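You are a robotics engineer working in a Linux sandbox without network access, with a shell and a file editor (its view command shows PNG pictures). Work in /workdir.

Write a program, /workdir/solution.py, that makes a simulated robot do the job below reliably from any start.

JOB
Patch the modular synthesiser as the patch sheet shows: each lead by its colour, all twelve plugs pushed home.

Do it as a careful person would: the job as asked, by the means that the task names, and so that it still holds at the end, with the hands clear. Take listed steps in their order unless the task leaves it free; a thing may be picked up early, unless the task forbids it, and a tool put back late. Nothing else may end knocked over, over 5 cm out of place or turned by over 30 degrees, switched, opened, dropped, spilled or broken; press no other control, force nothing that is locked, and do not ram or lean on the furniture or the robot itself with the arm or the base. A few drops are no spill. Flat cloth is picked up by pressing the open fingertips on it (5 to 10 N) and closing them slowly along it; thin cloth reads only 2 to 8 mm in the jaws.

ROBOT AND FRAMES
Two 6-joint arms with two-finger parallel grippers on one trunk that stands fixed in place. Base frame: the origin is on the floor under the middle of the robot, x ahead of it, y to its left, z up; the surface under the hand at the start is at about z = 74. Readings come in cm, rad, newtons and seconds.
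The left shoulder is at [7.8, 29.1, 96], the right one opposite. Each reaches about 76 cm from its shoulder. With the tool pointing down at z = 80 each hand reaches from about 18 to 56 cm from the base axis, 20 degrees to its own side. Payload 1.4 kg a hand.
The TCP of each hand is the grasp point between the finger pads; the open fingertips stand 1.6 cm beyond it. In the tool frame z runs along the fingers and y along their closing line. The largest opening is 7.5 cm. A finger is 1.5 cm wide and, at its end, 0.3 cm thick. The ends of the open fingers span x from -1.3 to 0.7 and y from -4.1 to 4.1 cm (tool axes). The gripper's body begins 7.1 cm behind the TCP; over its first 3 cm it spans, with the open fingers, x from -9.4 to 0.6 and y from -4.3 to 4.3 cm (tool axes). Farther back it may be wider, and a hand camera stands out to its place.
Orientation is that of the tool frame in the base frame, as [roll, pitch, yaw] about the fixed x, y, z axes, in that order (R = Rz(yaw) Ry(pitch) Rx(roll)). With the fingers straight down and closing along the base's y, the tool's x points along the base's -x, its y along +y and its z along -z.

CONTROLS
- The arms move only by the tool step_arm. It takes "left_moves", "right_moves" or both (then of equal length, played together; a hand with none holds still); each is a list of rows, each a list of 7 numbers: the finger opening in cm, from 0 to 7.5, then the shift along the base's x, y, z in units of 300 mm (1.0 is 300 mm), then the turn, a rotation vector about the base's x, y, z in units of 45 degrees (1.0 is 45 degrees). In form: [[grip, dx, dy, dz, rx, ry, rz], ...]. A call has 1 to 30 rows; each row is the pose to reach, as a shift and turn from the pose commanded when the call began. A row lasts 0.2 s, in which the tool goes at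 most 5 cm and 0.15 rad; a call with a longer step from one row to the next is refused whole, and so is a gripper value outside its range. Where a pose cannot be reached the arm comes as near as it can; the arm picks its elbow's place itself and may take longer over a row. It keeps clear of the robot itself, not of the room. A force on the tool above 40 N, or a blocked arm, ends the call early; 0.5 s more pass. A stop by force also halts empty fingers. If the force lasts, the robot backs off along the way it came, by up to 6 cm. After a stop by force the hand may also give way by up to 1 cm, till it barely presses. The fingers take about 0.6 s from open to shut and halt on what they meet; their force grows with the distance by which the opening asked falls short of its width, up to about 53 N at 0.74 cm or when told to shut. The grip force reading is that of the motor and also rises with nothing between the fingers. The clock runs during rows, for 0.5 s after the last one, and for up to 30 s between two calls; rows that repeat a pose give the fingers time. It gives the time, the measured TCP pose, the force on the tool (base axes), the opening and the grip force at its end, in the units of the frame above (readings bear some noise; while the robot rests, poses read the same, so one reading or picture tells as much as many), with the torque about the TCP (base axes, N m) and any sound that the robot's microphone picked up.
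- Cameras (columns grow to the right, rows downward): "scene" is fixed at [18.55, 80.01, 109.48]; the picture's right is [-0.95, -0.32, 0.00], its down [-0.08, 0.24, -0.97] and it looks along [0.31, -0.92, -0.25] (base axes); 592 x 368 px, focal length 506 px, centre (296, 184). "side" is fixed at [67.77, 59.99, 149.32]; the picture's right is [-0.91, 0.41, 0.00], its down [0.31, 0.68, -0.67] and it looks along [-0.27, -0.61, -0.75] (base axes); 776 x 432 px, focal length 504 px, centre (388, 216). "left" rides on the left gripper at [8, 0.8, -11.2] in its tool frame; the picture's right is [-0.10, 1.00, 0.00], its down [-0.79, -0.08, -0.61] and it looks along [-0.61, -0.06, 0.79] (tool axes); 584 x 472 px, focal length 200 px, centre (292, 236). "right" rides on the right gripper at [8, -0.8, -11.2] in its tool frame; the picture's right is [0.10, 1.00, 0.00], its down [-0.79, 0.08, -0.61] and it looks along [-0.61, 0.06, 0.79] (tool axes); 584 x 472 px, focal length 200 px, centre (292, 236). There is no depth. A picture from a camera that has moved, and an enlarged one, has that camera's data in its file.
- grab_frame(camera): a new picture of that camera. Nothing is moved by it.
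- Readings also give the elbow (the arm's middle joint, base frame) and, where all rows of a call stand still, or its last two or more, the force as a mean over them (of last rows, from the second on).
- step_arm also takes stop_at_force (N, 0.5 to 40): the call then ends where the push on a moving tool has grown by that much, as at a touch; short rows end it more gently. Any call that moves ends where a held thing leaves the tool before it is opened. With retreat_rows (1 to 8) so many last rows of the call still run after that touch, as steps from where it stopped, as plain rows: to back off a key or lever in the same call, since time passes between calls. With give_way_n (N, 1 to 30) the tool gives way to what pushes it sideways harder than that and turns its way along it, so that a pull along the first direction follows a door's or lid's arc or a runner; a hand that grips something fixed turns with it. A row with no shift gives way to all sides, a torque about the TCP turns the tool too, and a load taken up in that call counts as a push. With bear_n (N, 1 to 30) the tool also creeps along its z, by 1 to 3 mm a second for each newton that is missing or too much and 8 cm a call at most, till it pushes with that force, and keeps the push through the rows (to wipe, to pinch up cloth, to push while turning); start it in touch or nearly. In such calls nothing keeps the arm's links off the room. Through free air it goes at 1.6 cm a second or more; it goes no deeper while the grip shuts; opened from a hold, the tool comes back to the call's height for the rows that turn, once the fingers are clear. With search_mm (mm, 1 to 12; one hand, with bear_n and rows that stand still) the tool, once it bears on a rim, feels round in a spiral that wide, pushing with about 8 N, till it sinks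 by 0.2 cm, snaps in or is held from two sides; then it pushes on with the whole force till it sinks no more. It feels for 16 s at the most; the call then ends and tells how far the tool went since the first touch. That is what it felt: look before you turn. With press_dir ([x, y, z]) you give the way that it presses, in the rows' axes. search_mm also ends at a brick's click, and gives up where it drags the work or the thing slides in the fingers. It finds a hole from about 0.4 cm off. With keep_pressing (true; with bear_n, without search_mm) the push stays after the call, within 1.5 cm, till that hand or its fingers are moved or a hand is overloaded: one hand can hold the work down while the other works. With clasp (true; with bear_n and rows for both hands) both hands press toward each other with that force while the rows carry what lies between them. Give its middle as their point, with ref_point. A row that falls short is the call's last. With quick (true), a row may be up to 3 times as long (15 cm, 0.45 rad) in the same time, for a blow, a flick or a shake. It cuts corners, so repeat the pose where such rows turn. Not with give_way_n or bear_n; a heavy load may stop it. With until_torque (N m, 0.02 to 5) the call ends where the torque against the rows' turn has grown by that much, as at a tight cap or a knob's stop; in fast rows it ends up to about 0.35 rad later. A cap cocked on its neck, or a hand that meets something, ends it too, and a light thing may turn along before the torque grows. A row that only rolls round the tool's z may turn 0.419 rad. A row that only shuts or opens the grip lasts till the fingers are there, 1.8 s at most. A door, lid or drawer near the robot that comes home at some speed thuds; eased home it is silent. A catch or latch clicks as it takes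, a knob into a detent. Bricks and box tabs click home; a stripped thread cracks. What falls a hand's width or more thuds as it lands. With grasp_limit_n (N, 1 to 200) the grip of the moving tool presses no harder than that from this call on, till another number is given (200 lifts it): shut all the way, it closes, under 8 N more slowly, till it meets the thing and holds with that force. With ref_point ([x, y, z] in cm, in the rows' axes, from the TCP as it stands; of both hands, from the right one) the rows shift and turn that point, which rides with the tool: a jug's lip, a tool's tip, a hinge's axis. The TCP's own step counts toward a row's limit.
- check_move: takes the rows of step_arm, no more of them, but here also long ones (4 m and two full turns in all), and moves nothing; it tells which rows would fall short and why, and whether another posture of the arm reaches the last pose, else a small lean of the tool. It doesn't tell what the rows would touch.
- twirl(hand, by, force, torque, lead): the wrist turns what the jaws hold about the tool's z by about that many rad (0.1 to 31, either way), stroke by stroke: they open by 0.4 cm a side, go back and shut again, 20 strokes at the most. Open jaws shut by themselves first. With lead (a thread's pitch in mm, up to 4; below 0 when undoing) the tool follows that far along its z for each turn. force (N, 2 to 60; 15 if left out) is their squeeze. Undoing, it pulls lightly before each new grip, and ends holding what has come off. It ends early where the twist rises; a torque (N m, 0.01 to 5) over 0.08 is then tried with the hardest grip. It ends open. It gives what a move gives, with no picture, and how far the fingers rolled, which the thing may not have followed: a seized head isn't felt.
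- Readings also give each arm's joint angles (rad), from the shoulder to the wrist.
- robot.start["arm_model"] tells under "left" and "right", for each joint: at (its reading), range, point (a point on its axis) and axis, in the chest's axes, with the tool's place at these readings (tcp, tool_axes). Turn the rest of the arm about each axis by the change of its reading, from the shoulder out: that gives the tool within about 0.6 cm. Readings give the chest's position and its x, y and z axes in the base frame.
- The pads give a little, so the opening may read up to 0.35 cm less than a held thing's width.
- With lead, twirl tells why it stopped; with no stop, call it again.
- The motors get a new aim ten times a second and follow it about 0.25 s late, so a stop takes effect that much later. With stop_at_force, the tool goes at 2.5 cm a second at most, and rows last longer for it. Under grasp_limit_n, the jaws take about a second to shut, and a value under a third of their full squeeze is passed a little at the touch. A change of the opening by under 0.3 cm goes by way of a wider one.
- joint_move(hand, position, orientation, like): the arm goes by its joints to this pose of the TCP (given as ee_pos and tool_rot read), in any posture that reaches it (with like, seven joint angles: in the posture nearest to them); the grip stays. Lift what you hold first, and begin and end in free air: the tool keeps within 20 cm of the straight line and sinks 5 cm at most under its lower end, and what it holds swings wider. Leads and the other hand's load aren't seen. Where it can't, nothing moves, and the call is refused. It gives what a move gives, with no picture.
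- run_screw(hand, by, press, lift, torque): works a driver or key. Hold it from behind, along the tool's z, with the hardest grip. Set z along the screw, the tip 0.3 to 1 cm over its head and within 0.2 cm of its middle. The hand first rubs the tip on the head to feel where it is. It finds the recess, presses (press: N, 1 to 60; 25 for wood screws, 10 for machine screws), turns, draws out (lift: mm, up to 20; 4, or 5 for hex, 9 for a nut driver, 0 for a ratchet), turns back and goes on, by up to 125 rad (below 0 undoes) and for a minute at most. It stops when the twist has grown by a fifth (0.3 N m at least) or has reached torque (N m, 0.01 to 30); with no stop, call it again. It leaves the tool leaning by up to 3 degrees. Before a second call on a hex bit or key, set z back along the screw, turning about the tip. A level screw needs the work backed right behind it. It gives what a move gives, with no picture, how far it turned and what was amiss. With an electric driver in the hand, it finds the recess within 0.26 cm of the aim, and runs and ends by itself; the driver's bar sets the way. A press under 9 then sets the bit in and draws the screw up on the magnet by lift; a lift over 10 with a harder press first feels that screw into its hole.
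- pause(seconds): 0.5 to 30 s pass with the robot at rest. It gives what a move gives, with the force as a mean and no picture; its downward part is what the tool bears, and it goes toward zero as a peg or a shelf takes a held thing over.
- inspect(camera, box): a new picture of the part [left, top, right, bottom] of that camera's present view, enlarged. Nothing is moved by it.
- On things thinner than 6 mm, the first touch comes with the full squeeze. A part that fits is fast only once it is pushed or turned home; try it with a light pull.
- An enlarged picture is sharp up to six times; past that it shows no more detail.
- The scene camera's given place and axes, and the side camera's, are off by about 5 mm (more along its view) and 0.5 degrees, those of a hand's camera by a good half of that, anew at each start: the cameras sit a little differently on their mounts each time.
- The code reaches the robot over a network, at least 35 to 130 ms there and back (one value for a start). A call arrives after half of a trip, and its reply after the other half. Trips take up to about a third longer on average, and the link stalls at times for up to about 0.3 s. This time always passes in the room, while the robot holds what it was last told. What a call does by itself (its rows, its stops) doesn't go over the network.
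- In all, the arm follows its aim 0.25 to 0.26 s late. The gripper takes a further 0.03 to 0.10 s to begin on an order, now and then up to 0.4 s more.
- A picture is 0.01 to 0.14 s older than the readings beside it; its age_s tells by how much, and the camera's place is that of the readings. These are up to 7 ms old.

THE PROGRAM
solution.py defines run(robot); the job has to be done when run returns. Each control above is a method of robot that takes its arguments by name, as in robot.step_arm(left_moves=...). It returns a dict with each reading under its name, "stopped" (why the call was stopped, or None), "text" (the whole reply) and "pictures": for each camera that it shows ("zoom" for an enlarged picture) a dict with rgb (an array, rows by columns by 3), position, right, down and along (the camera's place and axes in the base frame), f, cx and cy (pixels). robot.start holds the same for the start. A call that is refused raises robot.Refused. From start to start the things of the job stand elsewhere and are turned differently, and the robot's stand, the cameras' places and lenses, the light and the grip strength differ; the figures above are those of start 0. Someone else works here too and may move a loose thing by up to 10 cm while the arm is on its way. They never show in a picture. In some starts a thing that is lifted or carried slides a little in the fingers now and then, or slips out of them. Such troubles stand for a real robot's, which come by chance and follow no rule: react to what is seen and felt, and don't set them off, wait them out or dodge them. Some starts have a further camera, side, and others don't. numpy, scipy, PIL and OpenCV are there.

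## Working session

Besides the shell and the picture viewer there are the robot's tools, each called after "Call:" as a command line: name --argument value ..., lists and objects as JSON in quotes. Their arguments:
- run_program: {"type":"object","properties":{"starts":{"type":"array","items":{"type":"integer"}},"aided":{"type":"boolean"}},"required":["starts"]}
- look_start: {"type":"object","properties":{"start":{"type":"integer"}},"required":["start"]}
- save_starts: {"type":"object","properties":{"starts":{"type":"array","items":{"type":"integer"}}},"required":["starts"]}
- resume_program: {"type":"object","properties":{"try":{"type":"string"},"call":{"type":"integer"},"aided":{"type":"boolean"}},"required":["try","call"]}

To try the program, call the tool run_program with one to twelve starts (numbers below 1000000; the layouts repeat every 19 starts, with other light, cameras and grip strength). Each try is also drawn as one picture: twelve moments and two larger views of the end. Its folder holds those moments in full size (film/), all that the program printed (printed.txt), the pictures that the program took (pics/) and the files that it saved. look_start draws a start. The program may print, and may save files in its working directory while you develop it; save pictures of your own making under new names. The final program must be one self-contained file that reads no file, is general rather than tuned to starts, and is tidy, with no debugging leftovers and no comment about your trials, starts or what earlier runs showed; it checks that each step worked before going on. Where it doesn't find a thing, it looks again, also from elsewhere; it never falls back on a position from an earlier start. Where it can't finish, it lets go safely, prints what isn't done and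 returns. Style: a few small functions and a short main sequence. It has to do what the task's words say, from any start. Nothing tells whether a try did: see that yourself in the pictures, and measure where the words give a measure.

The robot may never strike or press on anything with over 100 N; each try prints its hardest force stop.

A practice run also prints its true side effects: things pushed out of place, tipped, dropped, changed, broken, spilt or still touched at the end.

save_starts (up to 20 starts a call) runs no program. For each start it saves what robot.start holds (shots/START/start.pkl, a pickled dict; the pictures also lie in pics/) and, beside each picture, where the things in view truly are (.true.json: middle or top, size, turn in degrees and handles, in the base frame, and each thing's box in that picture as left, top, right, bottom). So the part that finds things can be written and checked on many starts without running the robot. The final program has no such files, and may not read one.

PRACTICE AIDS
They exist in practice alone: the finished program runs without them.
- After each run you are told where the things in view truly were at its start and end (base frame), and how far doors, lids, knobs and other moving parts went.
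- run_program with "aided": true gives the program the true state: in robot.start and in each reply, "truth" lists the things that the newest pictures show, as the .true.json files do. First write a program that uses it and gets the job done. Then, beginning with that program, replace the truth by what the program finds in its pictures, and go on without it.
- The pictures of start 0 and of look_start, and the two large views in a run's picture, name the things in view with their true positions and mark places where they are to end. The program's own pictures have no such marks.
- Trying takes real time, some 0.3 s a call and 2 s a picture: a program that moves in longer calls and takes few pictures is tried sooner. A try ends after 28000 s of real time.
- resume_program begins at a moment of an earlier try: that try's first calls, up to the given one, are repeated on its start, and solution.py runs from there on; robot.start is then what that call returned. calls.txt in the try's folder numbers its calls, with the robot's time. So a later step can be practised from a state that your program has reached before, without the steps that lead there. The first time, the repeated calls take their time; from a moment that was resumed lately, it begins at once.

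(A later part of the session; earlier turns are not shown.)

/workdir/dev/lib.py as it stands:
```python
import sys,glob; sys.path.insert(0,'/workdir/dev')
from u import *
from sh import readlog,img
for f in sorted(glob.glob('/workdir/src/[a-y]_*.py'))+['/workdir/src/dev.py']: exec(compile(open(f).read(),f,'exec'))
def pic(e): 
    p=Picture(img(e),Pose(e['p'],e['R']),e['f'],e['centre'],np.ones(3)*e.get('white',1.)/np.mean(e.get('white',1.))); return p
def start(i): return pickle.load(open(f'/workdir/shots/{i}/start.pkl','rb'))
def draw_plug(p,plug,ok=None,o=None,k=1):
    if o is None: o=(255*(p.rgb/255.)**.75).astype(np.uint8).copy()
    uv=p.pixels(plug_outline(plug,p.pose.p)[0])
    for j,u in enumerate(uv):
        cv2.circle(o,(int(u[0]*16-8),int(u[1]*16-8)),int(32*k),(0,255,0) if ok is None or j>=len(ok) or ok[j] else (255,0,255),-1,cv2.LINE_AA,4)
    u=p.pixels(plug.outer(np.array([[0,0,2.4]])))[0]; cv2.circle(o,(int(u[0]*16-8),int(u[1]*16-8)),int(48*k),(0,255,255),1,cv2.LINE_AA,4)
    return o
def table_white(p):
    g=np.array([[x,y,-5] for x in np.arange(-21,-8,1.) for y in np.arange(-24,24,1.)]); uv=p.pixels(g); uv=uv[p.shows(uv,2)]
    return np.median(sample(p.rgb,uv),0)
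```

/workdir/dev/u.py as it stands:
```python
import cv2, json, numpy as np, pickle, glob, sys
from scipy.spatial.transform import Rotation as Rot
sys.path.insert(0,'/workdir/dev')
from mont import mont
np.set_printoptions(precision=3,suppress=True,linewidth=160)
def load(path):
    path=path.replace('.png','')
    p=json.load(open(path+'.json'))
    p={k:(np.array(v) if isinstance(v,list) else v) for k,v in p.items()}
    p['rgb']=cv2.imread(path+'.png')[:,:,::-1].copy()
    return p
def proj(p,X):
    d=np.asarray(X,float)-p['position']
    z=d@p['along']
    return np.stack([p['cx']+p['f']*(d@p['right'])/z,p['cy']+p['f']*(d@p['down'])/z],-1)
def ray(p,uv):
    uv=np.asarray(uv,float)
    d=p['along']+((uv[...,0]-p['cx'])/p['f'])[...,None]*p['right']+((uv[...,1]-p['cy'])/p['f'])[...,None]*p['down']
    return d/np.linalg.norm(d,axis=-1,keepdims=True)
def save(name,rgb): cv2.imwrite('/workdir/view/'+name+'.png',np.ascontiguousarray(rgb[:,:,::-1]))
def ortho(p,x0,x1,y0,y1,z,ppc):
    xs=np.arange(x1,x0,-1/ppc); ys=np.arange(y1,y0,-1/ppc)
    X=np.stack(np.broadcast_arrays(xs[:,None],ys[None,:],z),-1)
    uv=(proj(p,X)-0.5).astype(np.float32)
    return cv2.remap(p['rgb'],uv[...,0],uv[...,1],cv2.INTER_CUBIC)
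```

```bash
cd /workdir; cat src/f_work.py src/dev.py; cat dev/b.sh dev/x.py dev/q.sh
```

```text
# ---------------------------------------------------------------- handling plugs

def choose_grip(rig, colour, plugs):
    """The best grip on one of the plugs, and the jack it goes to; no jack if it must first be laid down elsewhere."""
    def worth(grip, jack=None):
        moved = norm(grip.plug.p - JACKS[jack]) - min(norm(plug.p - JACKS[jack]) for plug in plugs) if jack else 15
        return grip.merit + 1.2 * (grip.arm is rig.busy) - 0.12 * moved

    choices = [(worth(grip, jack), grip, jack) for arm in rig.arms for jack in LEADS[colour][2:] if jack not in rig.seated
               for grip in inserting_grips(arm, plugs, jack) if grip]
    if max((merit for merit, _, _ in choices), default=0) < 3.5:
        grips = [carrying_grip(arm, plug) for arm in rig.arms for plug in plugs]
        choices += [(worth(grip), grip, None) for grip in grips if grip]
    for merit, grip, jack in sorted(choices, key=lambda c: -c[0])[:3]: note('  choice %.1f' % merit, grip.text, jack, grip.plug.p)  # DEV
    if not choices:
        raise Trouble(f"the {colour} plug can't be gripped where it lies")
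    return max(choices, key=lambda choice: choice[0])[1:]


def approach(grip):
    """Stop short of a plug with the jaws open, and look."""
    arm = grip.arm
    if not arm.looks:
        survey(arm.rig, np.array(list(JACKS.values())), np.array([-14, grip.plug.p[1] / 2, 24]), [arm])
    arm.opening = grip.opening
    go(arm, within_reach(arm, grip.tool, 5 * grip.back), stand=stand_behind(grip.plug))
    arm.look()


def take(grip, plug):
    """Close the jaws on a plug, whose pose may differ a little from the grip's."""
    arm = grip.arm
    tool = aligned(grip.plug, plug) @ grip.plug.inverse() @ grip.tool
    arm.settle(tool.shifted(1.5 * grip.back), 0.25, 1)
    arm.settle(tool, 0.15, 2)
    width = arm.set_opening(0)
    note('width', width)  # DEV
    watch(arm.rig, plug.p, 7, 'took')  # DEV
    arm.grip = grip
    if not 0.9 < width < 1.35:
        release(arm, 4 * grip.back)
        raise Trouble("the jaws didn't close on the plug alone")


def release(arm, away):
    arm.set_opening(OPEN)
    arm.grip = None
    arm.move(within_reach(arm, arm.pose(), away))


def pick_up(rig, colour):
    """Find a loose plug of a lead and lift it; gives the grip and the jack, as choose_grip does."""
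    plugs = find_loose_plugs(rig, colour)
    for leeway in (1, 1.7, 2.4):
        grip, jack = choose_grip(rig, colour, plugs)
        approach(grip)
        plug = locate_plug(grip.arm, colour, grip.plug)
        if not plug:
            break
        report(rig, colour, 'close', plug)  # DEV
        if norm(plug.p - grip.plug.p) < 1.2 * leeway and norm(plug.R[:, 2] - grip.plug.R[:, 2]) < 0.17 * leeway:
            take(grip, plug)
            grip.arm.move(within_reach(grip.arm, grip.arm.pose(), 4 * grip.back))
            return grip, jack
        plugs = [plug]
    raise Trouble(f"the {colour} plug isn't where it was seen")


def trail(arm, length, tail, goal):
    """Lift a whole lead clear of the synth, set its end down at `tail` and draw it out toward the tool pose `goal`."""
    here, top = arm.pose(), length + 9
    above = np.array([min(here.p[0], 12), here.p[1], top])
    landing = tail + (length + 2) * Z
    way = [Pose(here.p + share * (above - here.p), here.R) for share in (0.25, 0.5, 1)]
    way += [Pose(place, goal.R) for place in (np.r_[tail[:2], top], landing, (landing + goal.p) / 2 + 2 * Z)]
    arm.follow([tipped_to_reach(arm, tool) for tool in way], speed=3)
    watch(arm.rig, tail + 8 * Z, 25, 'trail')  # DEV


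def tether(rig, colour):
    """For a lead with one plug in: the place and the length within which its other plug must stay."""
    return next(((JACKS[jack] + 3 * Z, LEADS[colour][1] - 2) for jack in rig.jacks_of(colour)), None)


def lay_down(grip, colour):
    """Lay the held plug where it can be taken again for inserting."""
    arm, length, limit = grip.arm, LEADS[colour][1], tether(grip.arm.rig, colour)
    place = best_place(grip, limit and limit[0], length)
    if not place:
        raise Trouble(f"there is no place to lay the {colour} plug")
    tool = place @ grip.held.inverse()
    if not limit:
        trail(arm, length, place.p - length * place.R[:, 2], tool)
    go(arm, within_reach(arm, tool, 2.5 * Z), tether=limit)
    arm.settle(tool.shifted(0.1 * Z), 0.2, 2)
    release(arm, 5 * Z)
    watch(arm.rig, place.p, 20, 'laid')  # DEV


def hover_over(grip, colour, jack):
    """Carry the held plug over a jack and see how it sits in the jaws; gives its pose when home, and in the jaws."""
    arm, rig = grip.arm, grip.arm.rig
    for _ in range(2):
        home = best_seat(arm, grip.held, jack)[0]
        tool = home @ grip.held.inverse()
        go(arm, tool.shifted(max(4.5, 4 - arm.camera(tool).p[2]) * Z), tether=tether(rig, colour))
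        if arm.look()[1]:
            break
        find_synth(rig)
    plug = arm.pose() @ grip.held
    fit = fit_plug(arm.zoom(plug.p, 2.8), colour, plug, held_spread(arm.pose(), plug), BESIDE_JAWS)
    if not fit.shows(6) or abs(arm.width() - 1.1) > 0.25:
        raise Trouble(f"the {colour} plug has slipped in the jaws")
    held = arm.pose().inverse() @ fit.plug
    report(rig, colour, 'in hand', fit.plug)  # DEV
    arm.settle(aligned(fit.plug, home).shifted(2.3 * Z) @ held.inverse(), 0.3, 1)
    plug = fit_from_side(rig, colour, arm.pose() @ held, 2 * fit.covariance + spread(0.01, 0.05))
    report(rig, colour, 'from side', plug)  # DEV
    note('held', grip.held.twist_to(arm.pose().inverse() @ plug)[3:], np.degrees(grip.held.twist_to(arm.pose().inverse() @ plug)[:3]))  # DEV
    return aligned(plug, home), arm.pose().inverse() @ plug


def enter(arm, tool):
    """Lower the held plug's pin into the jack in which it is home at this tool pose; tells whether it went in.

    A pin that rests beside the hole is rubbed round in a spiral.
    """
    def sinks():
        note('  at', arm.pose().p - tool.p)  # DEV
        here = replace(tool, p=np.r_[arm.pose().p[:2], tool.p[2]])
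        arm.steer([arm.pushing_aim(here.shifted(height * Z), force) for height, force in ((1.2, 1.5), (0.7, 6))], 1.0, 1)
        note('  pressed', arm.pose().p - tool.p, arm.rig.state[arm.hand + '_ft_force'])  # DEV
        return arm.pose().p[2] - tool.p[2] < 0.7

    arm.settle(tool.shifted((PIN_LENGTH + 0.3) * Z), 0.07)
    arm.move(tool.shifted((PIN_LENGTH - 0.1) * Z), speed=0.35)
    if sinks():
        note('DIRECT')  # DEV
        return True
    watch(arm.rig, arm.pose().outer(FINGERTIP[None])[0] - 1.5 * Z, 2.5, 'miss')  # DEV
    spiral = np.r_[np.linspace(0.5, 1.5, 26), 0.7, 0][:, None] * heading(np.arange(28) * np.pi / 3)
    aims = arm.pushing_aim(tool.shifted(spiral + 1.2 * Z), 2)
    arm.steer(aims[:1])
    arm.play(aims)
    return sinks()


def push_home(arm, tool, force):
    """Push the held plug down its jack; tells whether it snapped in."""
    snaps = arm.rig.snaps
    tool = replace(tool, p=np.r_[arm.pose().p[:2], tool.p[2] + 0.25])
    arm.steer([arm.pushing_aim(tool, force)], speed=3, hold=2)
    note('  pushed', arm.pose().p - tool.p + 0.25 * Z, arm.rig.state[arm.hand + '_ft_force'], arm.rig.snaps - snaps)  # DEV
    arm.steer([arm.pushing_aim(replace(tool, p=arm.pose().p), 1)])
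    return arm.rig.snaps > snaps


def leave_plug(arm):
    release(arm, Z - 6 * unit(arm.pose().R[:, 2] * [1, 1, 0]))


def insert(grip, colour, jack):
    """Put the held plug into a jack and let go of it."""
    arm, rig = grip.arm, grip.arm.rig
    snaps = rig.snaps
    for _ in range(2):
        home, held = hover_over(grip, colour, jack)
        tool = home @ held.inverse()
        if enter(arm, tool):
            rig.seated[jack] = colour
            push_home(arm, tool, 20)
            leave_plug(arm)
            watch(rig, JACKS[jack] + [-4, 0, 2], 14, 'left')  # DEV
            report(rig, colour, 'SEATED ' + jack, home)  # DEV
            if rig.snaps == snaps:
                press_again(rig, jack, 0.5)
            return
        arm.move(tool.shifted(4 * Z))
    raise Trouble(f"the {colour} plug doesn't enter {jack}")


def press_again(rig, jack, height):
    """Take hold of a plug that stands `height` above home in its jack, and push it home."""
    plug = home_pose(jack).shifted(height * Z)
    grips = [grip for arm in rig.arms for grip in inserting_grips(arm, [plug], jack, spare=jack) if grip]
    if not grips:
        raise Trouble(f"the plug in {jack} can't be reached")
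    grip = max(grips, key=lambda grip: grip.merit + 1.2 * (grip.arm is rig.busy))
    note('AGAIN', jack, grip.text)  # DEV
    approach(grip)
    take(grip, plug)
    grip.arm.grip = None
    push_home(grip.arm, grip.arm.pose().shifted(-height * Z), 28)
    leave_plug(grip.arm)


# ---------------------------------------------------------------- the job

def plug_in(rig, colour):
    """Plug in one more end of a lead, or lay it where that can be done."""
    grip, jack = pick_up(rig, colour)
    if not jack:
        return lay_down(grip, colour)
    if grip.plug.p[0] > 3 and not rig.jacks_of(colour):
        length = LEADS[colour][1]
        tail = np.array([-2, JACKS[jack][1] - np.sign(JACKS[jack][1]) * (length - 2), 0])
        trail(grip.arm, length, tail, best_seat(grip.arm, grip.held, jack)[0].shifted(6 * Z) @ grip.held.inverse())
    insert(grip, colour, jack)


def let_go(rig, colour):
    """After trouble: lay down what is held, open the jaws and see that the synth is where it was."""
    arm = rig.busy
    if arm and arm.grip and arm.width() > 0.2:
        with suppress(Trouble, rig.robot.Refused):
            lay_down(arm.grip, colour)
    if arm and arm.opening < OPEN:
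        with suppress(Trouble, rig.robot.Refused):
            release(arm, 3 * Z - 3 * arm.pose().R[:, 2])
    find_synth(rig)


def attempt(step, rig, colour, *arguments):
    try:
        step(rig, *arguments)
        rig.failures = 0
    except (Trouble, rig.robot.Refused) as trouble:
        print(f"{colour}: {trouble}")
        watch(rig, np.array([-6, 0, 0]), 25, 'trouble')  # DEV
        rig.failures += 1
        let_go(rig, colour)


def patch(rig):
    for colour in LEADS:
        for _ in range(7):
            if len(rig.jacks_of(colour)) < 2 and rig.failures < 4:
                note('=====', colour, len(rig.jacks_of(colour)))  # DEV
                attempt(plug_in, rig, colour, colour)
        rig.failures = 0


def check(rig):
    """Look at every plug, and press on those that stand high; gives the jacks that were not in order."""
    faulty = [jack for _, _, *jacks in LEADS.values() for jack in jacks if jack not in rig.seated]
    for jack, height in plug_heights(rig).items():
        if height is None:
            del rig.seated[jack]
        elif height > LOOSE:
            attempt(press_again, rig, rig.seated[jack], jack, height)
        else:
            continue
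        faulty.append(jack)
    return faulty


def run(robot):
    rig = Rig(robot)
    RIG.append(rig)  # DEV
    for arm in rig.arms:
        park(arm)
    if not any(find_synth(rig) for _ in range(3)):
        return print("Nothing is patched: the synthesiser isn't in view.")
    faulty = list(JACKS)
    for _ in range(ROUNDS):
        patch(rig)
        with suppress(Trouble, robot.Refused):
            faulty = check(rig)
        if not faulty:
            break
    park(rig.busy)
    print("Not sure to be home: " + ", ".join(faulty) if faulty else "All twelve plugs are home.")

import pickle, time as _time
np.set_printoptions(precision=2, suppress=True, linewidth=190)
LOG = [0]; RIG = []; TRUTH = {}; WATCH = True; LIMIT = 2000; T0 = _time.time()
def note(*a):
    with open('notes.txt', 'a') as f: _print('%6.1f' % (RIG[0].state['clock'] if RIG else 0), *a, file=f)
_print = print
def print(*a):
    note('PRINT', *a); _print('%.0f' % (RIG[0].state['clock'] if RIG else 0), *a, flush=True)
def dump(d):
    with open('log.pkl', 'ab') as f: pickle.dump(d, f)
def tapped(reply):
    TRUTH['now'] = reply.get('truth') or []
    if 'heard' in reply: note('HEARD in picture', reply['heard'])
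    return reply
def keep(cam, picture):
    if not RIG: return
    rig = RIG[0]; n = LOG[0]; LOG[0] += 1
    d = dict(kind='pic', n=n, cam=cam, tag=TRUTH.pop('tag', ''), rgb=cv2.imencode('.png', picture.rgb)[1], p=picture.pose.p, R=picture.pose.R, f=picture.f, centre=picture.centre, white=picture.white, truth=TRUTH.get('now'), clock=rig.state['clock'], seated=dict(rig.seated))
    for arm in rig.arms:
        if arm.hand == cam or (arm is rig.busy and cam not in HANDS):
            if rig.synth: d.update(hand=arm.hand, tool=(arm.pose().p, arm.pose().R), read=(arm.reading().p, arm.reading().R), opening=arm.opening, errors=arm.errors.copy(), doubt=arm.doubt.copy())
    if rig.synth: d.update(synth=(rig.synth.p, rig.synth.R))
    dump(d); note('pic', n, cam, d['tag'], 'real %d' % (_time.time() - T0))
def relog(picture, tag):
    if RIG: dump(dict(kind='re', n=LOG[0] - 1, tag=tag, p=picture.pose.p, R=picture.pose.R, white=picture.white))
    if tag == 'UNLOCATED': note(tag)
def fitlog(picture, colour, guess, prior, fit):
    plug = fit.plug
    if RIG: dump(dict(kind='fit', n=LOG[0] - 1, f=picture.f, colour=colour, guess=(guess.p, guess.R), prior=prior, plug=(plug.p, plug.R), cov=fit.covariance, ok=fit.fitting > .4))
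    note('  fit' if prior is not None else '  best', colour, '%.1f %.1f' % (fit.fitting[:6].sum(), fit.fitting.sum()), plug.p, plug.R[:, 2])
def watch(rig, at, radius, tag=''):
    if not WATCH or not rig.fixed: return
    TRUTH['tag'] = tag
    cam, v = rig.fixed
    if 'side' in rig.robot.start['pictures'] and radius > 5:
        cam = 'side'; v = Picture.of(rig.robot.start['pictures'][cam]); v.pose = rig.synth.inverse() @ v.pose
    rig.photograph(cam, v, np.array(at, float), radius)
def report(rig, colour, tag, plug):
    T = [(rig.synth.inner(np.array([t['centre']]))[0], t.get('tilt')) for t in TRUTH.get('now') or [] if t['name'] == colour + ' plug']
    t = min(T, key=lambda t: norm(t[0] - plug.p), default=None)
    note(tag, colour, plug.p, plug.R[:, 2], *(('| err', plug.p - t[0], 'tilt %.0f/%s' % (np.degrees(np.arccos(min(1, abs(plug.R[2, 2])))), t[1])) if t else ()))
def played(arm, n):
    s = arm.rig.state
    if s['clock'] > LIMIT: raise SystemExit
    if s['stopped']: note('STOP', s['stopped'][:150])
    if 'heard' in s: note('HEARD', s['heard'])
    off = (arm.aim - arm.joints()) / SLACK
    if abs(off).max() > 2.5: note('  lag', off.round(1), s[arm.hand + '_ft_force'])
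    dump(dict(kind='move', clock=s['clock'], hand=arm.hand, n=n, aim=arm.aim, q=arm.joints(), F=s[arm.hand + '_ft_force'], width=arm.width(), text=s['text'][:300] if s['stopped'] else ''))
#!/bin/bash
# build an experiment: library + dev helpers + experiment
cd /workdir; cat src/[a-y]_*.py src/dev.py "$@" > solution.py; python3 -m py_compile solution.py
LIMIT = 900
#!/bin/bash
# q.sh RUN [from to] : short notes
V="-e starts -e panel -e pic.[0-9] -e .fit. -e best -e settle -e survey -e rest -e HEARD -e DIRECT -e SYNTH $V" W=${W:-120} bash dev/p.sh "$@" | awk '/ choice /{if (c++) next} !/ choice /{c=0} {print}' | sed -e 's/  */ /g' -e 's/\[ /[/g' -e 's/ \]/]/g' -e 's/the arm was blocked.*/blocked/' -e 's/stopped in row//'
```

View /workdir/start0/pics/000_side.png

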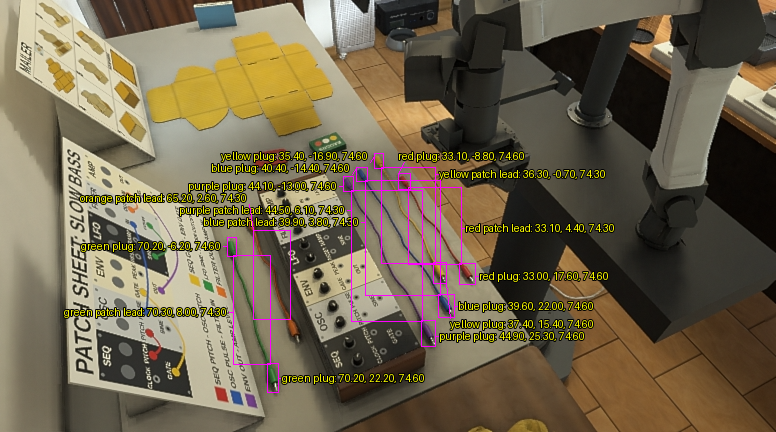

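```bash
cd /workdir; ls; ls runs 2>/dev/null | tail -30; ls dev; cat dev/p.sh; cat dev/sh.py; cat dev/ed.py
```

```text
__pycache__
dev
notes.txt
old
pics
runs
shots
solution.py
src
start0
view
002_start1
003_start0
004_start0
005_start0
005_start19
006_start0
007_start0
008_start0
008_start105
008_start20
008_start46
009_start0
010_start0
010_start2
010_start5
010_start9
011_start0
011_start2
011_start5
011_start9
012_start0
012_start2
012_start3
012_start5
012_start7
012_start9
013_start0
013_start3
013_start5
013_start7
b.sh
base0.py
before.py
cal.pkl
e1.py
e2.py
e3.py
e4.py
e5.py
e6.py
e7.py
e8.py
ed.py
gv.py
kin.py
kin0.py
lib.py
looks.pkl
meas.py
mock.py
mont.py
p.sh
plot.py
q.sh
reach.py
reg.py
sh.py
synths.pkl
t1.py
t10.py
t11.py
t12.py
t13.py
t2.py
t20.py
t21.py
t22.py
t23.py
t24.py
t3.py
t30.py
t31.py
t32.py
t33.py
t34.py
t4.py
t40.py
t41.py
t5.py
t6.py
t7.py
t8.py
t9.py
u.py
x.py
#!/bin/bash
# p.sh RUN [from to] : filtered print
awk -v a=${2:-0} -v b=${3:-9999} '{t=$1+0; if ($1 ~ /^[0-9.]+$/) last=t; if (last>=a && last<=b) print}' runs/$1*/notes.txt | grep -v -e ' guess ' -e ' way cost' -e '  lag' $V | cut -c1-${W:-160}
#!/usr/bin/env python3
# sh.py run [idx...|tag]  montage of logged pictures, with fits drawn
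import sys; sys.path.insert(0,'/workdir/dev')
from u import *
def readall(run):
    L=[]
    with open(sorted(glob.glob(f'/workdir/runs/{run}/log.pkl') or glob.glob(f'/workdir/runs/{run}*/log.pkl'))[-1],'rb') as f:
        while True:
            try: L.append(pickle.load(f))
            except (EOFError,pickle.UnpicklingError): break
    return L
def readlog(run):
    P=[]
    for e in readall(run):
        k=e.get('kind','pic')
        if k=='pic': e['fits']=[]; P.append(e)
        elif k=='re': P[e['n']].update(tag=e['tag'] or P[e['n']]['tag'],p0=P[e['n']]['p'],R0=P[e['n']]['R'],p=e['p'],R=e['R'],white=e['white'])
        elif k=='fit':
            n=e['n']
            while P[n]['f']!=e['f']: n-=1
            P[n]['fits'].append(e)
    return P
def img(e): return cv2.imdecode(e['rgb'],1)
if __name__=='__main__':
    __name__='x'; exec(open('/workdir/dev/lib.py').read())
    L=readlog(sys.argv[1]); idx=[]
    for a in sys.argv[2:]:
        if not a[0].isdigit(): idx+=[i for i,e in enumerate(L) if e['tag']==a]
        elif '-' in a: x,y=a.split('-'); idx+=range(int(x),min(len(L),int(y)+1))
        else: idx.append(int(a))
    idx=sorted(idx) or range(len(L)); n=len(idx); cols=min(n,2 if n==4 else 3 if n<=6 else 4 if n<=12 else 5 if n<=20 else 6 if n<=30 else 8)
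    ims=[]
    for i in idx:
        p=pic(L[i]); o=(255*(p.rgb/255.)**.75).astype(np.uint8).copy()
        for f in L[i]['fits'][-1:] if len({f['colour'] for f in L[i]['fits']})==1 and len(L[i]['fits'])<4 else L[i]['fits']: draw_plug(p,Pose(*f['plug']),f['ok'],o,1 if n<7 else 1.5)
        ims.append(cv2.resize(o,None,fx=584/o.shape[1],fy=584/o.shape[1],interpolation=cv2.INTER_AREA))
    save('a',mont(ims,cols,min(1,1700/584/cols),[f"{i} {L[i]['tag']} {L[i]['clock']:.0f}s" for i in idx]))
def edit(path, *pairs):
    path='/workdir/src/'+path if '/' not in path else path
    s=open(path).read()
    for a,b in pairs:
        if isinstance(a,tuple):
            i=s.index(a[0]); j=s.index(a[1],i+1) if a[1] else len(s); s=s[:i]+b+s[j:]
        else:
            assert a in s,(path,a); s=s.replace(a,b)
    open(path,'w').write(s)
```

```bash
cd /workdir; bash dev/q.sh 013_start3 | cut -c1-130 | head -230
```

```text
 5.4 ===== orange 0
 17.6 found orange [12.83 13.71 -4.41] [0.05 1. -0.]
 17.6 found orange [11.55 -12.66 -4.37] [-0.05 -1. -0.]
 17.6 choice 2.2 r phi118 tilt-8 skew1 e0.47 aside0.03 gap0.13 fault0.00 m2.8 None [11.55 -12.66 -4.37]
 25.7 close orange [11.54 -12.64 -4.37] [-0.05 -1. 0.]
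 32.6 width 1.05
 33.9 place [-2.3 -12. 0.6] [-0. -1. 0.] 3.0
 48.1 ===== orange 0
 52.2 found orange [-2.19 -12.12 0.55] [-0.07 -1. -0.]
 52.2 found orange [3.21 13.15 0.6] [0.5 0.87 -0.]
 52.2 choice 6.9 r phi70 tilt0 skew0 e0.54 aside0.00 gap1.36 fault0.00 m5.7 AMP IN [-2.19 -12.12 0.55]
 57.8 close orange [-2.29 -12.07 0.69] [-0.01 -1. -0.]
 62.9 width 1.11
 71.3 in hand orange [-0.14 -15.58 6.5] [-0.01 -0.02 -1.]
 73.3 from side orange [-0.01 -15.86 3.21] [0.05 -0.01 -1.]
 73.3 held [0.09 0.14 0.05] [0.05 -3.91 -0.23]
 78.0 at [-0.02 -0.06 1.27]
 79.7 pressed [-0.15 0.07 0.62] [2.9, 0.2, 2.6]
 82.2 STOP  7 (right hand): blocked
 82.2 pushed [0.05 0.09 0.03] [-5.2, 0.5, 8.1] 1
 85.3 SEATED AMP IN orange [0. -15.75 1.] [0. -0. -1.]
 85.3 ===== orange 1
 90.8 found orange [2.6 0.98 0.62] [-0.8 0.6 -0.]
 90.8 choice 3.3 r phi142 tilt-1 skew31 e0.60 aside-0.01 gap1.34 fault0.00 m3.9 None [2.6 0.98 0.62]
 97.0 close orange [2.59 0.9 0.81] [-0.62 0.71 -0.31]
 97.0 choice 3.4 r phi138 tilt5 skew16 e0.61 aside0.17 gap0.72 fault0.00 m4.0 None [2.59 0.9 0.81]
 102.3 UNLOCATED
 102.3 close orange [2.56 0.87 0.94] [-0.63 0.71 -0.32]
 108.6 width 1.05
 109.9 place [-3.3 -8. 0.6] [-0.5 0.87 0.] 1.6
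 118.7 ===== orange 1
 124.0 found orange [-3.89 -7.85 0.57] [-0.97 0.25 0.]
 124.0 choice 5.2 r phi71 tilt17 skew0 e0.35 aside-0.00 gap0.78 fault0.01 m4.0 FILTER OUT [-3.89 -7.85 0.57]
 127.6 close orange [-3.95 -7.85 0.6] [-0.97 0.25 -0.]
 134.4 width 1.06
 139.6 in hand orange [0.38 -12.38 6.66] [0.01 -0.03 -1.]
 141.7 from side orange [0.02 -12.45 3.06] [-0.01 0.01 -1.]
 141.7 held [0.37 0.03 0.35] [0.64 -1.11 -1.82]
 147.1 at [0.11 -0.2 1.37]
 149.0 pressed [0.05 -0.15 0.66] [0.7, 1.4, 6.0]
 151.5 STOP  7 (right hand): blocked
 151.5 pushed [-0.05 0.07 0.17] [-5.5, -1.5, 4.6] 1
 154.8 SEATED FILTER OUT orange [0. -12.25 1.] [-0. 0. -1.]
 154.8 ===== green 0
 169.0 found green [16.35 8.41 -4.45] [0.04 1. -0.]
 169.0 found green [15.22 -20.01 -4.45] [-0.04 -1. -0.]
 169.0 choice 4.1 r phi71 tilt-24 skew0 e0.25 aside-0.00 gap0.44 fault0.03 m2.9 FILTER CUTOFF [15.22 -20.01 -4.45]
 175.7 close green [15.24 -19.96 -4.5] [-0.04 -1. 0.]
 182.5 width 1.02
 195.0 in hand green [-3.17 -10.05 6.91] [-0.03 -0.01 -1.]
 197.9 from side green [-3.44 -10.34 3.25] [-0. -0. -1.]
 197.9 held [0.16 0.07 0.49] [-0.09 1.09 0.26]
 202.5 at [-0.07 0.43 1.59]
 204.3 pressed [-0.13 0.62 1.39] [-2.9, -0.6, 7.3]
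 211.3 at [0.12 0.83 1.58]
 213.1 pressed [-0. 1.16 1.37] [-2.5, -1.2, 8.2]
 215.9 in hand green [-2.65 -9.92 7.82] [-0.02 0.01 -1.]
 218.9 from side green [-3.73 -10.49 3.14] [-0.01 -0. -1.]
 218.9 held [0.27 0.09 0.35] [-0.1 2.77 0.29]
 223.8 at [0.21 0.3 1.69]
 225.7 pressed [-0.07 0.41 0.62] [-0.1, -0.1, 4.9]
 227.9 STOP  6 (right hand): blocked
 227.9 pushed [-0.14 -0.05 0.18] [4.1, -0.7, -1.8] 1
 231.1 SEATED FILTER CUTOFF green [-3.4 -10.5 1.] [-0. -0. -1.]
 231.1 ===== green 1
 252.2 found green [4.57 3.35 0.6] [-0.69 0.72 -0.]
 252.2 choice 0.7 r phi81 tilt1 skew-40 e0.68 aside0.60 gap1.29 fault0.16 m1.3 None [4.57 3.35 0.6]
 257.7 close green [4.59 3.35 0.61] [-0.7 0.72 -0.]
 268.1 width 2.59
 270.8 PRINT green: the jaws didn't close on the plug alone
 270.8 ===== green 1
 283.9 found green [5.3 3.49 -0.09] [-0.13 0.8 -0.58]
 283.9 choice -2.1 r phi-54 tilt-17 skew17 e0.41 aside-0.16 gap0.32 fault0.35 m-1.5 None [5.3 3.49 -0.09]
 291.8 close green [4.58 3.37 0.56] [-0.7 0.71 -0.]
 291.8 choice 0.4 r phi-67 tilt-2 skew40 e0.65 aside0.60 gap1.39 fault0.19 m1.0 None [4.58 3.37 0.56]
 297.2 PRINT green: the green plug isn't where it was seen
 297.2 ===== green 1
 305.8 found green [4.64 3.34 0.6] [-0.7 0.72 0.]
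 305.8 choice 0.6 r phi-45 tilt3 skew40 e0.74 aside0.60 gap1.18 fault0.17 m1.2 None [4.64 3.34 0.6]
 312.8 PRINT green: the green plug isn't where it was seen
 312.8 ===== green 1
 321.6 found green [4.64 3.36 0.58] [-0.71 0.71 0.]
 321.6 choice -0.4 r phi-64 tilt-2 skew40 e0.63 aside0.60 gap1.29 fault0.25 m0.2 None [4.64 3.36 0.58]
 328.8 PRINT green: the green plug isn't where it was seen
 328.8 ===== blue 0
 337.3 found blue [-14.97 15.31 -4.42] [0.01 1. 0.]
 337.3 found blue [-15.15 -21.24 -4.74] [-0. -1. 0.03]
 337.3 choice 6.1 l phi59 tilt0 skew0 e0.58 aside-0.01 gap0.81 fault0.00 m6.1 OSC PULSE [-14.97 15.31 -4.42]
 359.9 close blue [-14.99 15.34 -4.59] [0.01 1. -0.07]
 366.7 width 1.07
 375.1 in hand blue [-0.24 8.51 5.2] [-0.04 0.01 -1.]
 377.1 from side blue [-0.12 8.9 3.2] [-0.06 0. -1.]
 377.1 held [0.14 -0.05 -0.04] [-0.16 4.96 0.21]
 382.2 at [0.1 0.14 1.34]
 384.2 pressed [-0.09 0.04 0.45] [0.3, -0.9, 6.3]
 386.7 STOP  7 (left hand): blocked
 386.7 pushed [-0.04 -0.06 -0.02] [3.0, -0.3, -1.0] 1
 389.9 SEATED OSC PULSE blue [0. 8.75 1.] [-0. 0. -1.]
 389.9 ===== blue 1
 395.3 found blue [-12.73 -16.27 -4.4] [-0.63 -0.72 -0.3]
 395.3 choice 6.4 l phi70 tilt-20 skew0 e0.56 aside-0.02 gap0.87 fault0.00 m5.2 FILTER IN [-12.73 -16.27 -4.4]
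 401.2 UNLOCATED
 401.2 close blue [-13.12 -16.48 -4.01] [-0.43 -0.7 -0.56]
 401.2 choice 7.1 l phi51 tilt-19 skew0 e0.75 aside0.00 gap1.23 fault0.00 m5.9 FILTER IN [-13.12 -16.48 -4.01]
 403.9 UNLOCATED
 403.9 close blue [-13.07 -16.47 -4.17] [-0.52 -0.7 -0.49]
 411.3 width 1.06
 418.4 in hand blue [0.1 -9.03 5.55] [-0.07 0.04 -1.]
 421.0 from side blue [-0.19 -8.35 2.41] [-0.04 0.05 -1.]
 421.0 held [-0.08 -0.02 -0.13] [0.53 6.02 -0.61]
 426.5 at [0.09 -0.32 1.06]
 428.7 pressed [0.06 -0.2 0.43] [-2.2, 2.3, 5.8]
 431.4 STOP  8 (left hand): blocked
 431.4 pushed [-0.02 -0.08 0.4] [-1.0, 1.8, 1.6] 0
 435.0 SEATED FILTER IN blue [0. -8.75 1.] [-0. 0. -1.]
 435.0 AGAIN FILTER IN l phi51 tilt0 skew0 e0.75 aside0.01 gap1.53 fault0.00 m5.2
 445.5 width 1.08
 448.4 STOP  12 (left hand): blocked
 448.4 pushed [-0.06 -0. -0.19] [-3.0, 3.2, 1.8] 1
 451.5 ===== red 0
 458.0 found red [-21.92 9.39 -4.42] [0. 1. 0.]
 458.0 found red [-22.1 -17.14 -4.42] [0. -1. 0.]
 458.0 choice 7.2 l phi64 tilt0 skew0 e0.58 aside0.02 gap1.08 fault0.00 m6.0 SEQ PITCH [-21.92 9.39 -4.42]
 466.1 close red [-21.92 9.32 -4.45] [0. 0.99 -0.16]
 472.5 width 1.07
 479.9 in hand red [-0.51 15.73 5.28] [-0.07 0. -1.]
 482.7 from side red [-0.3 16.08 3.04] [-0.12 0.02 -0.99]
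 482.7 held [-0.15 -0.1 -0.12] [0.2 8.6 -0.4]
 487.7 at [-0.1 -0.2 1.18]
 489.7 pressed [-0.17 -0.25 0.47] [2.5, 0.4, 4.4]
 492.1 STOP  7 (left hand): blocked
 492.1 pushed [0.05 0.08 0.05] [6.0, -0.5, -2.2] 1
 495.6 SEATED SEQ PITCH red [0. 15.75 1.] [-0. 0. -1.]
 495.6 ===== red 1
 501.7 found red [-7.88 4.3 -3.06] [-0.56 -0.2 -0.81]
 501.7 choice 7.0 l phi68 tilt-11 skew0 e0.63 aside-0.00 gap0.71 fault0.00 m5.8 OSC PITCH [-7.88 4.3 -3.06]
 507.2 close red [-7.72 4.29 -3.01] [-0.44 -0.21 -0.87]
 514.6 width 1.07
 520.0 in hand red [-0.52 12.22 5.89] [-0.08 -0. -1.]
 522.0 from side red [-0.02 12.15 2.89] [-0.01 -0. -1.]
 522.0 held [0.06 -0.14 -0.14] [0.29 2.84 -0.77]
 527.5 at [0.02 0.01 1.4]
 529.5 pressed [0.09 0.03 1.22] [-3.2, 0.7, 9.0]
 536.8 at [0.34 -0.25 1.19]
 538.8 pressed [0.36 -0.31 0.58] [1.1, -0.3, 4.2]
 541.2 STOP  7 (left hand): blocked
 541.2 pushed [-0.01 0.1 0.47] [2.0, -1.6, 0.8] 0
 544.3 SEATED OSC PITCH red [0. 12.25 1.] [-0. -0. -1.]
 544.3 AGAIN OSC PITCH l phi70 tilt0 skew0 e0.75 aside0.00 gap1.15 fault0.00 m5.4
 548.1 UNLOCATED
 554.1 width 1.06
 557.2 STOP  11 (left hand): blocked
 557.2 pushed [-0.03 -0.01 -0.03] [0.7, -0.8, 0.8] 1
 560.5 ===== yellow 0
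 569.3 found yellow [-18.19 -16.12 -4.37] [-0.12 -0.99 0.]
 569.3 found yellow [-21.94 15.67 -4.41] [-0.41 0.91 0.]
 569.3 choice 7.3 l phi61 tilt0 skew0 e0.59 aside0.04 gap0.93 fault0.00 m6.1 SEQ GATE [-21.94 15.67 -4.41]
 578.2 close yellow [-21.94 15.63 -4.31] [-0.41 0.91 -0.]
 585.1 width 1.06
 592.5 in hand yellow [-3.89 17.28 5.82] [-0.02 0.02 -1.]
 595.4 from side yellow [-3.34 17.55 3.25] [0. -0. -1.]
 595.4 held [-0.24 -0.12 0.07] [0.19 -0.28 -0.34]
 599.0 at [-0.01 -0.09 1.75]
 600.8 pressed [-0.18 -0.22 1.18] [3.0, -0.1, 2.4]
 607.8 at [-0.04 0.24 1.43]
 609.6 pressed [-0.17 0.23 1.3] [0.7, -0.5, 5.7]
 612.4 in hand yellow [-2.91 17.36 6.69] [0.03 -0.01 -1.]
 615.1 from side yellow [-3.25 17.48 3.42] [-0.03 -0. -1.]
 615.1 held [-0.26 -0.11 0.05] [0.13 1.17 -0.26]
 619.8 at [0.35 -0.35 2.03]
 621.5 pressed [-0.09 -0.19 0.95] [0.3, 0.7, 3.4]
 628.5 at [-0.04 0.21 1.44]
 630.3 pressed [-0.14 0.12 1.32] [-0.7, 0.4, 5.9]
 631.9 PRINT yellow: the yellow plug doesn't enter SEQ GATE
 631.9 place [-15. 16. -4.4] [0. 1. 0.] 3.0
 647.8 ===== yellow 0
 654.8 found yellow [-15.44 16.45 -4.43] [-0.57 0.82 -0.]
 654.8 found yellow [-16.61 -9.71 -4.4] [0.7 -0.71 0.]
 654.8 choice 6.2 l phi70 tilt7 skew0 e0.47 aside0.01 gap0.68 fault0.01 m5.0 SEQ GATE [-15.44 16.45 -4.43]
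 663.3 close yellow [-15.42 16.37 -4.36] [-0.57 0.82 -0.]
 669.6 width 1.04
 676.7 in hand yellow [-3.32 17.5 6.2] [-0.02 -0.01 -1.]
 679.8 from side yellow [-3.57 17.6 2.62] [-0.01 0.01 -1.]
 679.8 held [0.28 -0.12 0.14] [0.17 0.43 -0.49]
 684.5 at [0.26 0.04 1.37]
 686.5 pressed [0.49 -0.02 1.19] [-5.0, 1.4, 9.2]
 693.5 at [0.55 0.33 1.33]
 695.3 pressed [0.73 0.43 1.21] [-2.9, 1.2, 8.8]
 700.1 in hand yellow [-3.18 17.5 6.58] [-0.04 0. -1.]
 703.1 from side yellow [-3.5 17.88 2.73] [-0.01 0.01 -1.]
 703.1 held [0.12 -0.13 0.2] [0.11 2.06 -0.33]
 708.3 at [0.34 0.14 1.49]
 710.1 pressed [0.54 0.12 1.33] [-3.6, 1.7, 10.0]
 717.1 at [0.57 0.25 1.44]
 718.9 pressed [0.91 0.31 1.31] [-4.1, 0.7, 10.0]
 720.5 PRINT yellow: the yellow plug doesn't enter SEQ GATE
 720.5 place [-18. 12. -4.4] [0. 1. 0.] 3.0
 735.8 ===== yellow 0
 741.6 found yellow [-18.66 13.46 -4.43] [-0.66 0.75 -0.]
 741.6 choice 6.8 l phi69 tilt0 skew0 e0.55 aside-0.00 gap1.33 fault0.00 m5.6 SEQ GATE [-18.66 13.46 -4.43]
 749.5 close yellow [-18.66 13.37 -4.39] [-0.66 0.75 -0.]
 756.5 width 1.02
 762.9 in hand yellow [-3.31 17.4 6.58] [-0.02 -0. -1.]
 765.1 from side yellow [-3.54 17.59 2.78] [-0. 0. -1.]
 765.1 held [0.11 -0.1 0.13] [0.18 0.61 -0.51]
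 769.8 at [0.02 -0.04 1.1]
 771.8 pressed [-0.03 -0.01 0.49] [-1.5, 0.1, 6.5]
 774.0 STOP  6 (left hand): blocked
 774.0 pushed [-0.03 -0.07 0.17] [4.8, -0.7, -2.5] 1
 777.1 SEATED SEQ GATE yellow [-3.4 17.5 1.] [-0. 0. -1.]
 777.1 ===== yellow 1
 782.8 found yellow [-17. -2.57 -4.41] [-0.77 -0.64 -0.]
 782.8 choice 5.7 l phi70 tilt-11 skew0 e0.43 aside0.00 gap0.62 fault0.00 m4.5 ENV GATE [-17. -2.57 -4.41]
 788.3 close yellow [-17.02 -2.5 -4.37] [-0.77 -0.64 -0.]
 794.4 width 1.02
 801.6 in hand yellow [-0.07 4.85 6.79] [-0.03 0.01 -1.]
 804.5 from side yellow [0.16 5.25 3.38] [-0.01 -0.01 -1.]
 804.5 held [0.07 -0.13 0.35] [-0.14 1.04 0.42]
 809.4 at [0.07 -0.33 1.74]
 811.1 pressed [-0.04 -0.27 0.53] [0.3, 1.1, 5.6]
 813.6 STOP  7 (left hand): blocked
 813.6 pushed [0.01 0.13 0.06] [3.6, -0.4, -2.7] 1
 816.7 SEATED ENV GATE yellow [0. 5.25 1.] [-0. -0. -1.]
 816.7 ===== purple 0
 825.1 found purple [-8.62 14.31 -4.4] [-0. 1. -0.]
 825.1 found purple [-10.79 -24.11 -4.4] [-0.06 -1. 0.]
 825.1 choice 5.6 l phi70 tilt16 skew0 e0.38 aside0.04 gap0.69 fault0.00 m4.4 ENV OUT [-8.62 14.31 -4.4]
 833.4 close purple [-8.62 14.29 -4.37] [-0. 1. -0.]
 840.2 width 1.06
 847.9 in hand purple [-3.44 3.6 7.3] [-0.03 0.02 -1.]
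```

```bash
cd /workdir; cat dev/u.py dev/lib.py dev/t40.py dev/t32.py; grep -c "| err" runs/013*/notes.txt runs/012*/notes.txt; ls runs/013_start3 runs/013_start3/film
```

```text
import cv2, json, numpy as np, pickle, glob, sys
from scipy.spatial.transform import Rotation as Rot
sys.path.insert(0,'/workdir/dev')
from mont import mont
np.set_printoptions(precision=3,suppress=True,linewidth=160)
def load(path):
    path=path.replace('.png','')
    p=json.load(open(path+'.json'))
    p={k:(np.array(v) if isinstance(v,list) else v) for k,v in p.items()}
    p['rgb']=cv2.imread(path+'.png')[:,:,::-1].copy()
    return p
def proj(p,X):
    d=np.asarray(X,float)-p['position']
    z=d@p['along']
    return np.stack([p['cx']+p['f']*(d@p['right'])/z,p['cy']+p['f']*(d@p['down'])/z],-1)
def ray(p,uv):
    uv=np.asarray(uv,float)
    d=p['along']+((uv[...,0]-p['cx'])/p['f'])[...,None]*p['right']+((uv[...,1]-p['cy'])/p['f'])[...,None]*p['down']
    return d/np.linalg.norm(d,axis=-1,keepdims=True)
def save(name,rgb): cv2.imwrite('/workdir/view/'+name+'.png',np.ascontiguousarray(rgb[:,:,::-1]))
def ortho(p,x0,x1,y0,y1,z,ppc):
    xs=np.arange(x1,x0,-1/ppc); ys=np.arange(y1,y0,-1/ppc)
    X=np.stack(np.broadcast_arrays(xs[:,None],ys[None,:],z),-1)
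    uv=(proj(p,X)-0.5).astype(np.float32)
    return cv2.remap(p['rgb'],uv[...,0],uv[...,1],cv2.INTER_CUBIC)
import sys,glob; sys.path.insert(0,'/workdir/dev')
from u import *
from sh import readlog,img
for f in sorted(glob.glob('/workdir/src/[a-y]_*.py'))+['/workdir/src/dev.py']: exec(compile(open(f).read(),f,'exec'))
def pic(e): 
    p=Picture(img(e),Pose(e['p'],e['R']),e['f'],e['centre'],np.ones(3)*e.get('white',1.)/np.mean(e.get('white',1.))); return p
def start(i): return pickle.load(open(f'/workdir/shots/{i}/start.pkl','rb'))
def draw_plug(p,plug,ok=None,o=None,k=1):
    if o is None: o=(255*(p.rgb/255.)**.75).astype(np.uint8).copy()
    uv=p.pixels(plug_outline(plug,p.pose.p)[0])
    for j,u in enumerate(uv):
        cv2.circle(o,(int(u[0]*16-8),int(u[1]*16-8)),int(32*k),(0,255,0) if ok is None or j>=len(ok) or ok[j] else (255,0,255),-1,cv2.LINE_AA,4)
    u=p.pixels(plug.outer(np.array([[0,0,2.4]])))[0]; cv2.circle(o,(int(u[0]*16-8),int(u[1]*16-8)),int(48*k),(0,255,255),1,cv2.LINE_AA,4)
    return o
def table_white(p):
    g=np.array([[x,y,-5] for x in np.arange(-21,-8,1.) for y in np.arange(-24,24,1.)]); uv=p.pixels(g); uv=uv[p.shows(uv,2)]
    return np.median(sample(p.rgb,uv),0)
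# refit logged in-hand pictures, and show them large
exec(open('/workdir/dev/lib.py').read())
def note(*a): pass
ims=[];lab=[]
for arg in sys.argv[1:]:
    run,r=arg.split(':'); L=readlog(run)
    for i in map(int,r.split(',')):
        e=L[i]; p=pic(e); f=e['fits'][0]; c=f['colour']
        held=e['opening']==0
        fit=fit_plug(p,c,Pose(*f['guess']),f['prior'],BESIDE_JAWS) if held else fit_loose_plug(p,c,Pose(*f['guess']))
        print(run,i,c,fit.fitting[:6],fit.fitting.sum(),fit.plug.p,fit.plug.R[:,2],'scale',p.scale(fit.plug.p))
        o=draw_plug(p,fit.plug,fit.fitting>.4,None,.7); m=colour_mask(p,c)
        u=p.pixels(fit.plug.outer(np.array([[0,0,.3]])))[0].astype(int); h=int(1.6*p.scale(fit.plug.p)); u=np.clip(u,h,p.size-h)
        cut=lambda a: cv2.resize(a[u[1]-h:u[1]+h,u[0]-h:u[0]+h],(400,400))
        ims+=[cut(o),cut(np.uint8(np.dstack([m]*3)*255))]; lab+=[f'{run[9:]}:{i}','']
save('a',mont(ims,4,1,lab))
# run the loose-plug detector over logged zooms
exec(open('/workdir/dev/lib.py').read())
import time
V='-v' in sys.argv
if not V:
    def note(*a): pass
ims=[];lab=[]
for arg in [a for a in sys.argv[1:] if a!='-v']:
    run,*r=arg.split(':'); L=readlog(run)
    for i,e in enumerate(L):
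        if e['cam'] in HANDS and e['f']>300 and e['fits'] and (not r or str(i) in r[0].split(',')):
            p=pic(e); c=e['fits'][0]['colour']; t=time.time(); o=(255*(p.rgb/255.)**.75).astype(np.uint8).copy(); s=''
            for g in guess_plugs(p,c)[:2]:
                f=fit_loose_plug(p,c,g); draw_plug(p,f.plug,f.fitting>.4,o,2)
                s+=' %.2f/%.0f'%(g.score,f.fitting.sum())
                print(run,i,c,'%.2f %.1f %.1f'%(g.score,f.fitting[:6].sum(),f.fitting.sum()),f.plug.p,f.plug.R[:,2],'%.1fs'%(time.time()-t))
            ims.append(o); lab.append(f'{i}{s}')
n=len(ims); cols=2 if n<=4 else 3 if n<=6 else 4 if n<=12 else 5 if n<=20 else 6 if n<=30 else 8
save('a',mont(ims,cols,min(1,1700/584/cols),lab))
runs/013_start0/notes.txt:0
runs/013_start3/notes.txt:0
runs/013_start5/notes.txt:0
runs/013_start7/notes.txt:0
runs/013_start3:
calls.txt
film
film.png
log.pkl
notes.txt
pics
printed.txt
solution.py

runs/013_start3/film:
00_0s.png
01_30s.png
02_80s.png
03_114s.png
04_163s.png
05_228s.png
06_330s.png
07_452s.png
08_568s.png
09_648s.png
10_775s.png
11_901s.pnggrep: runs/012*/notes.txt: No such file or directory
```

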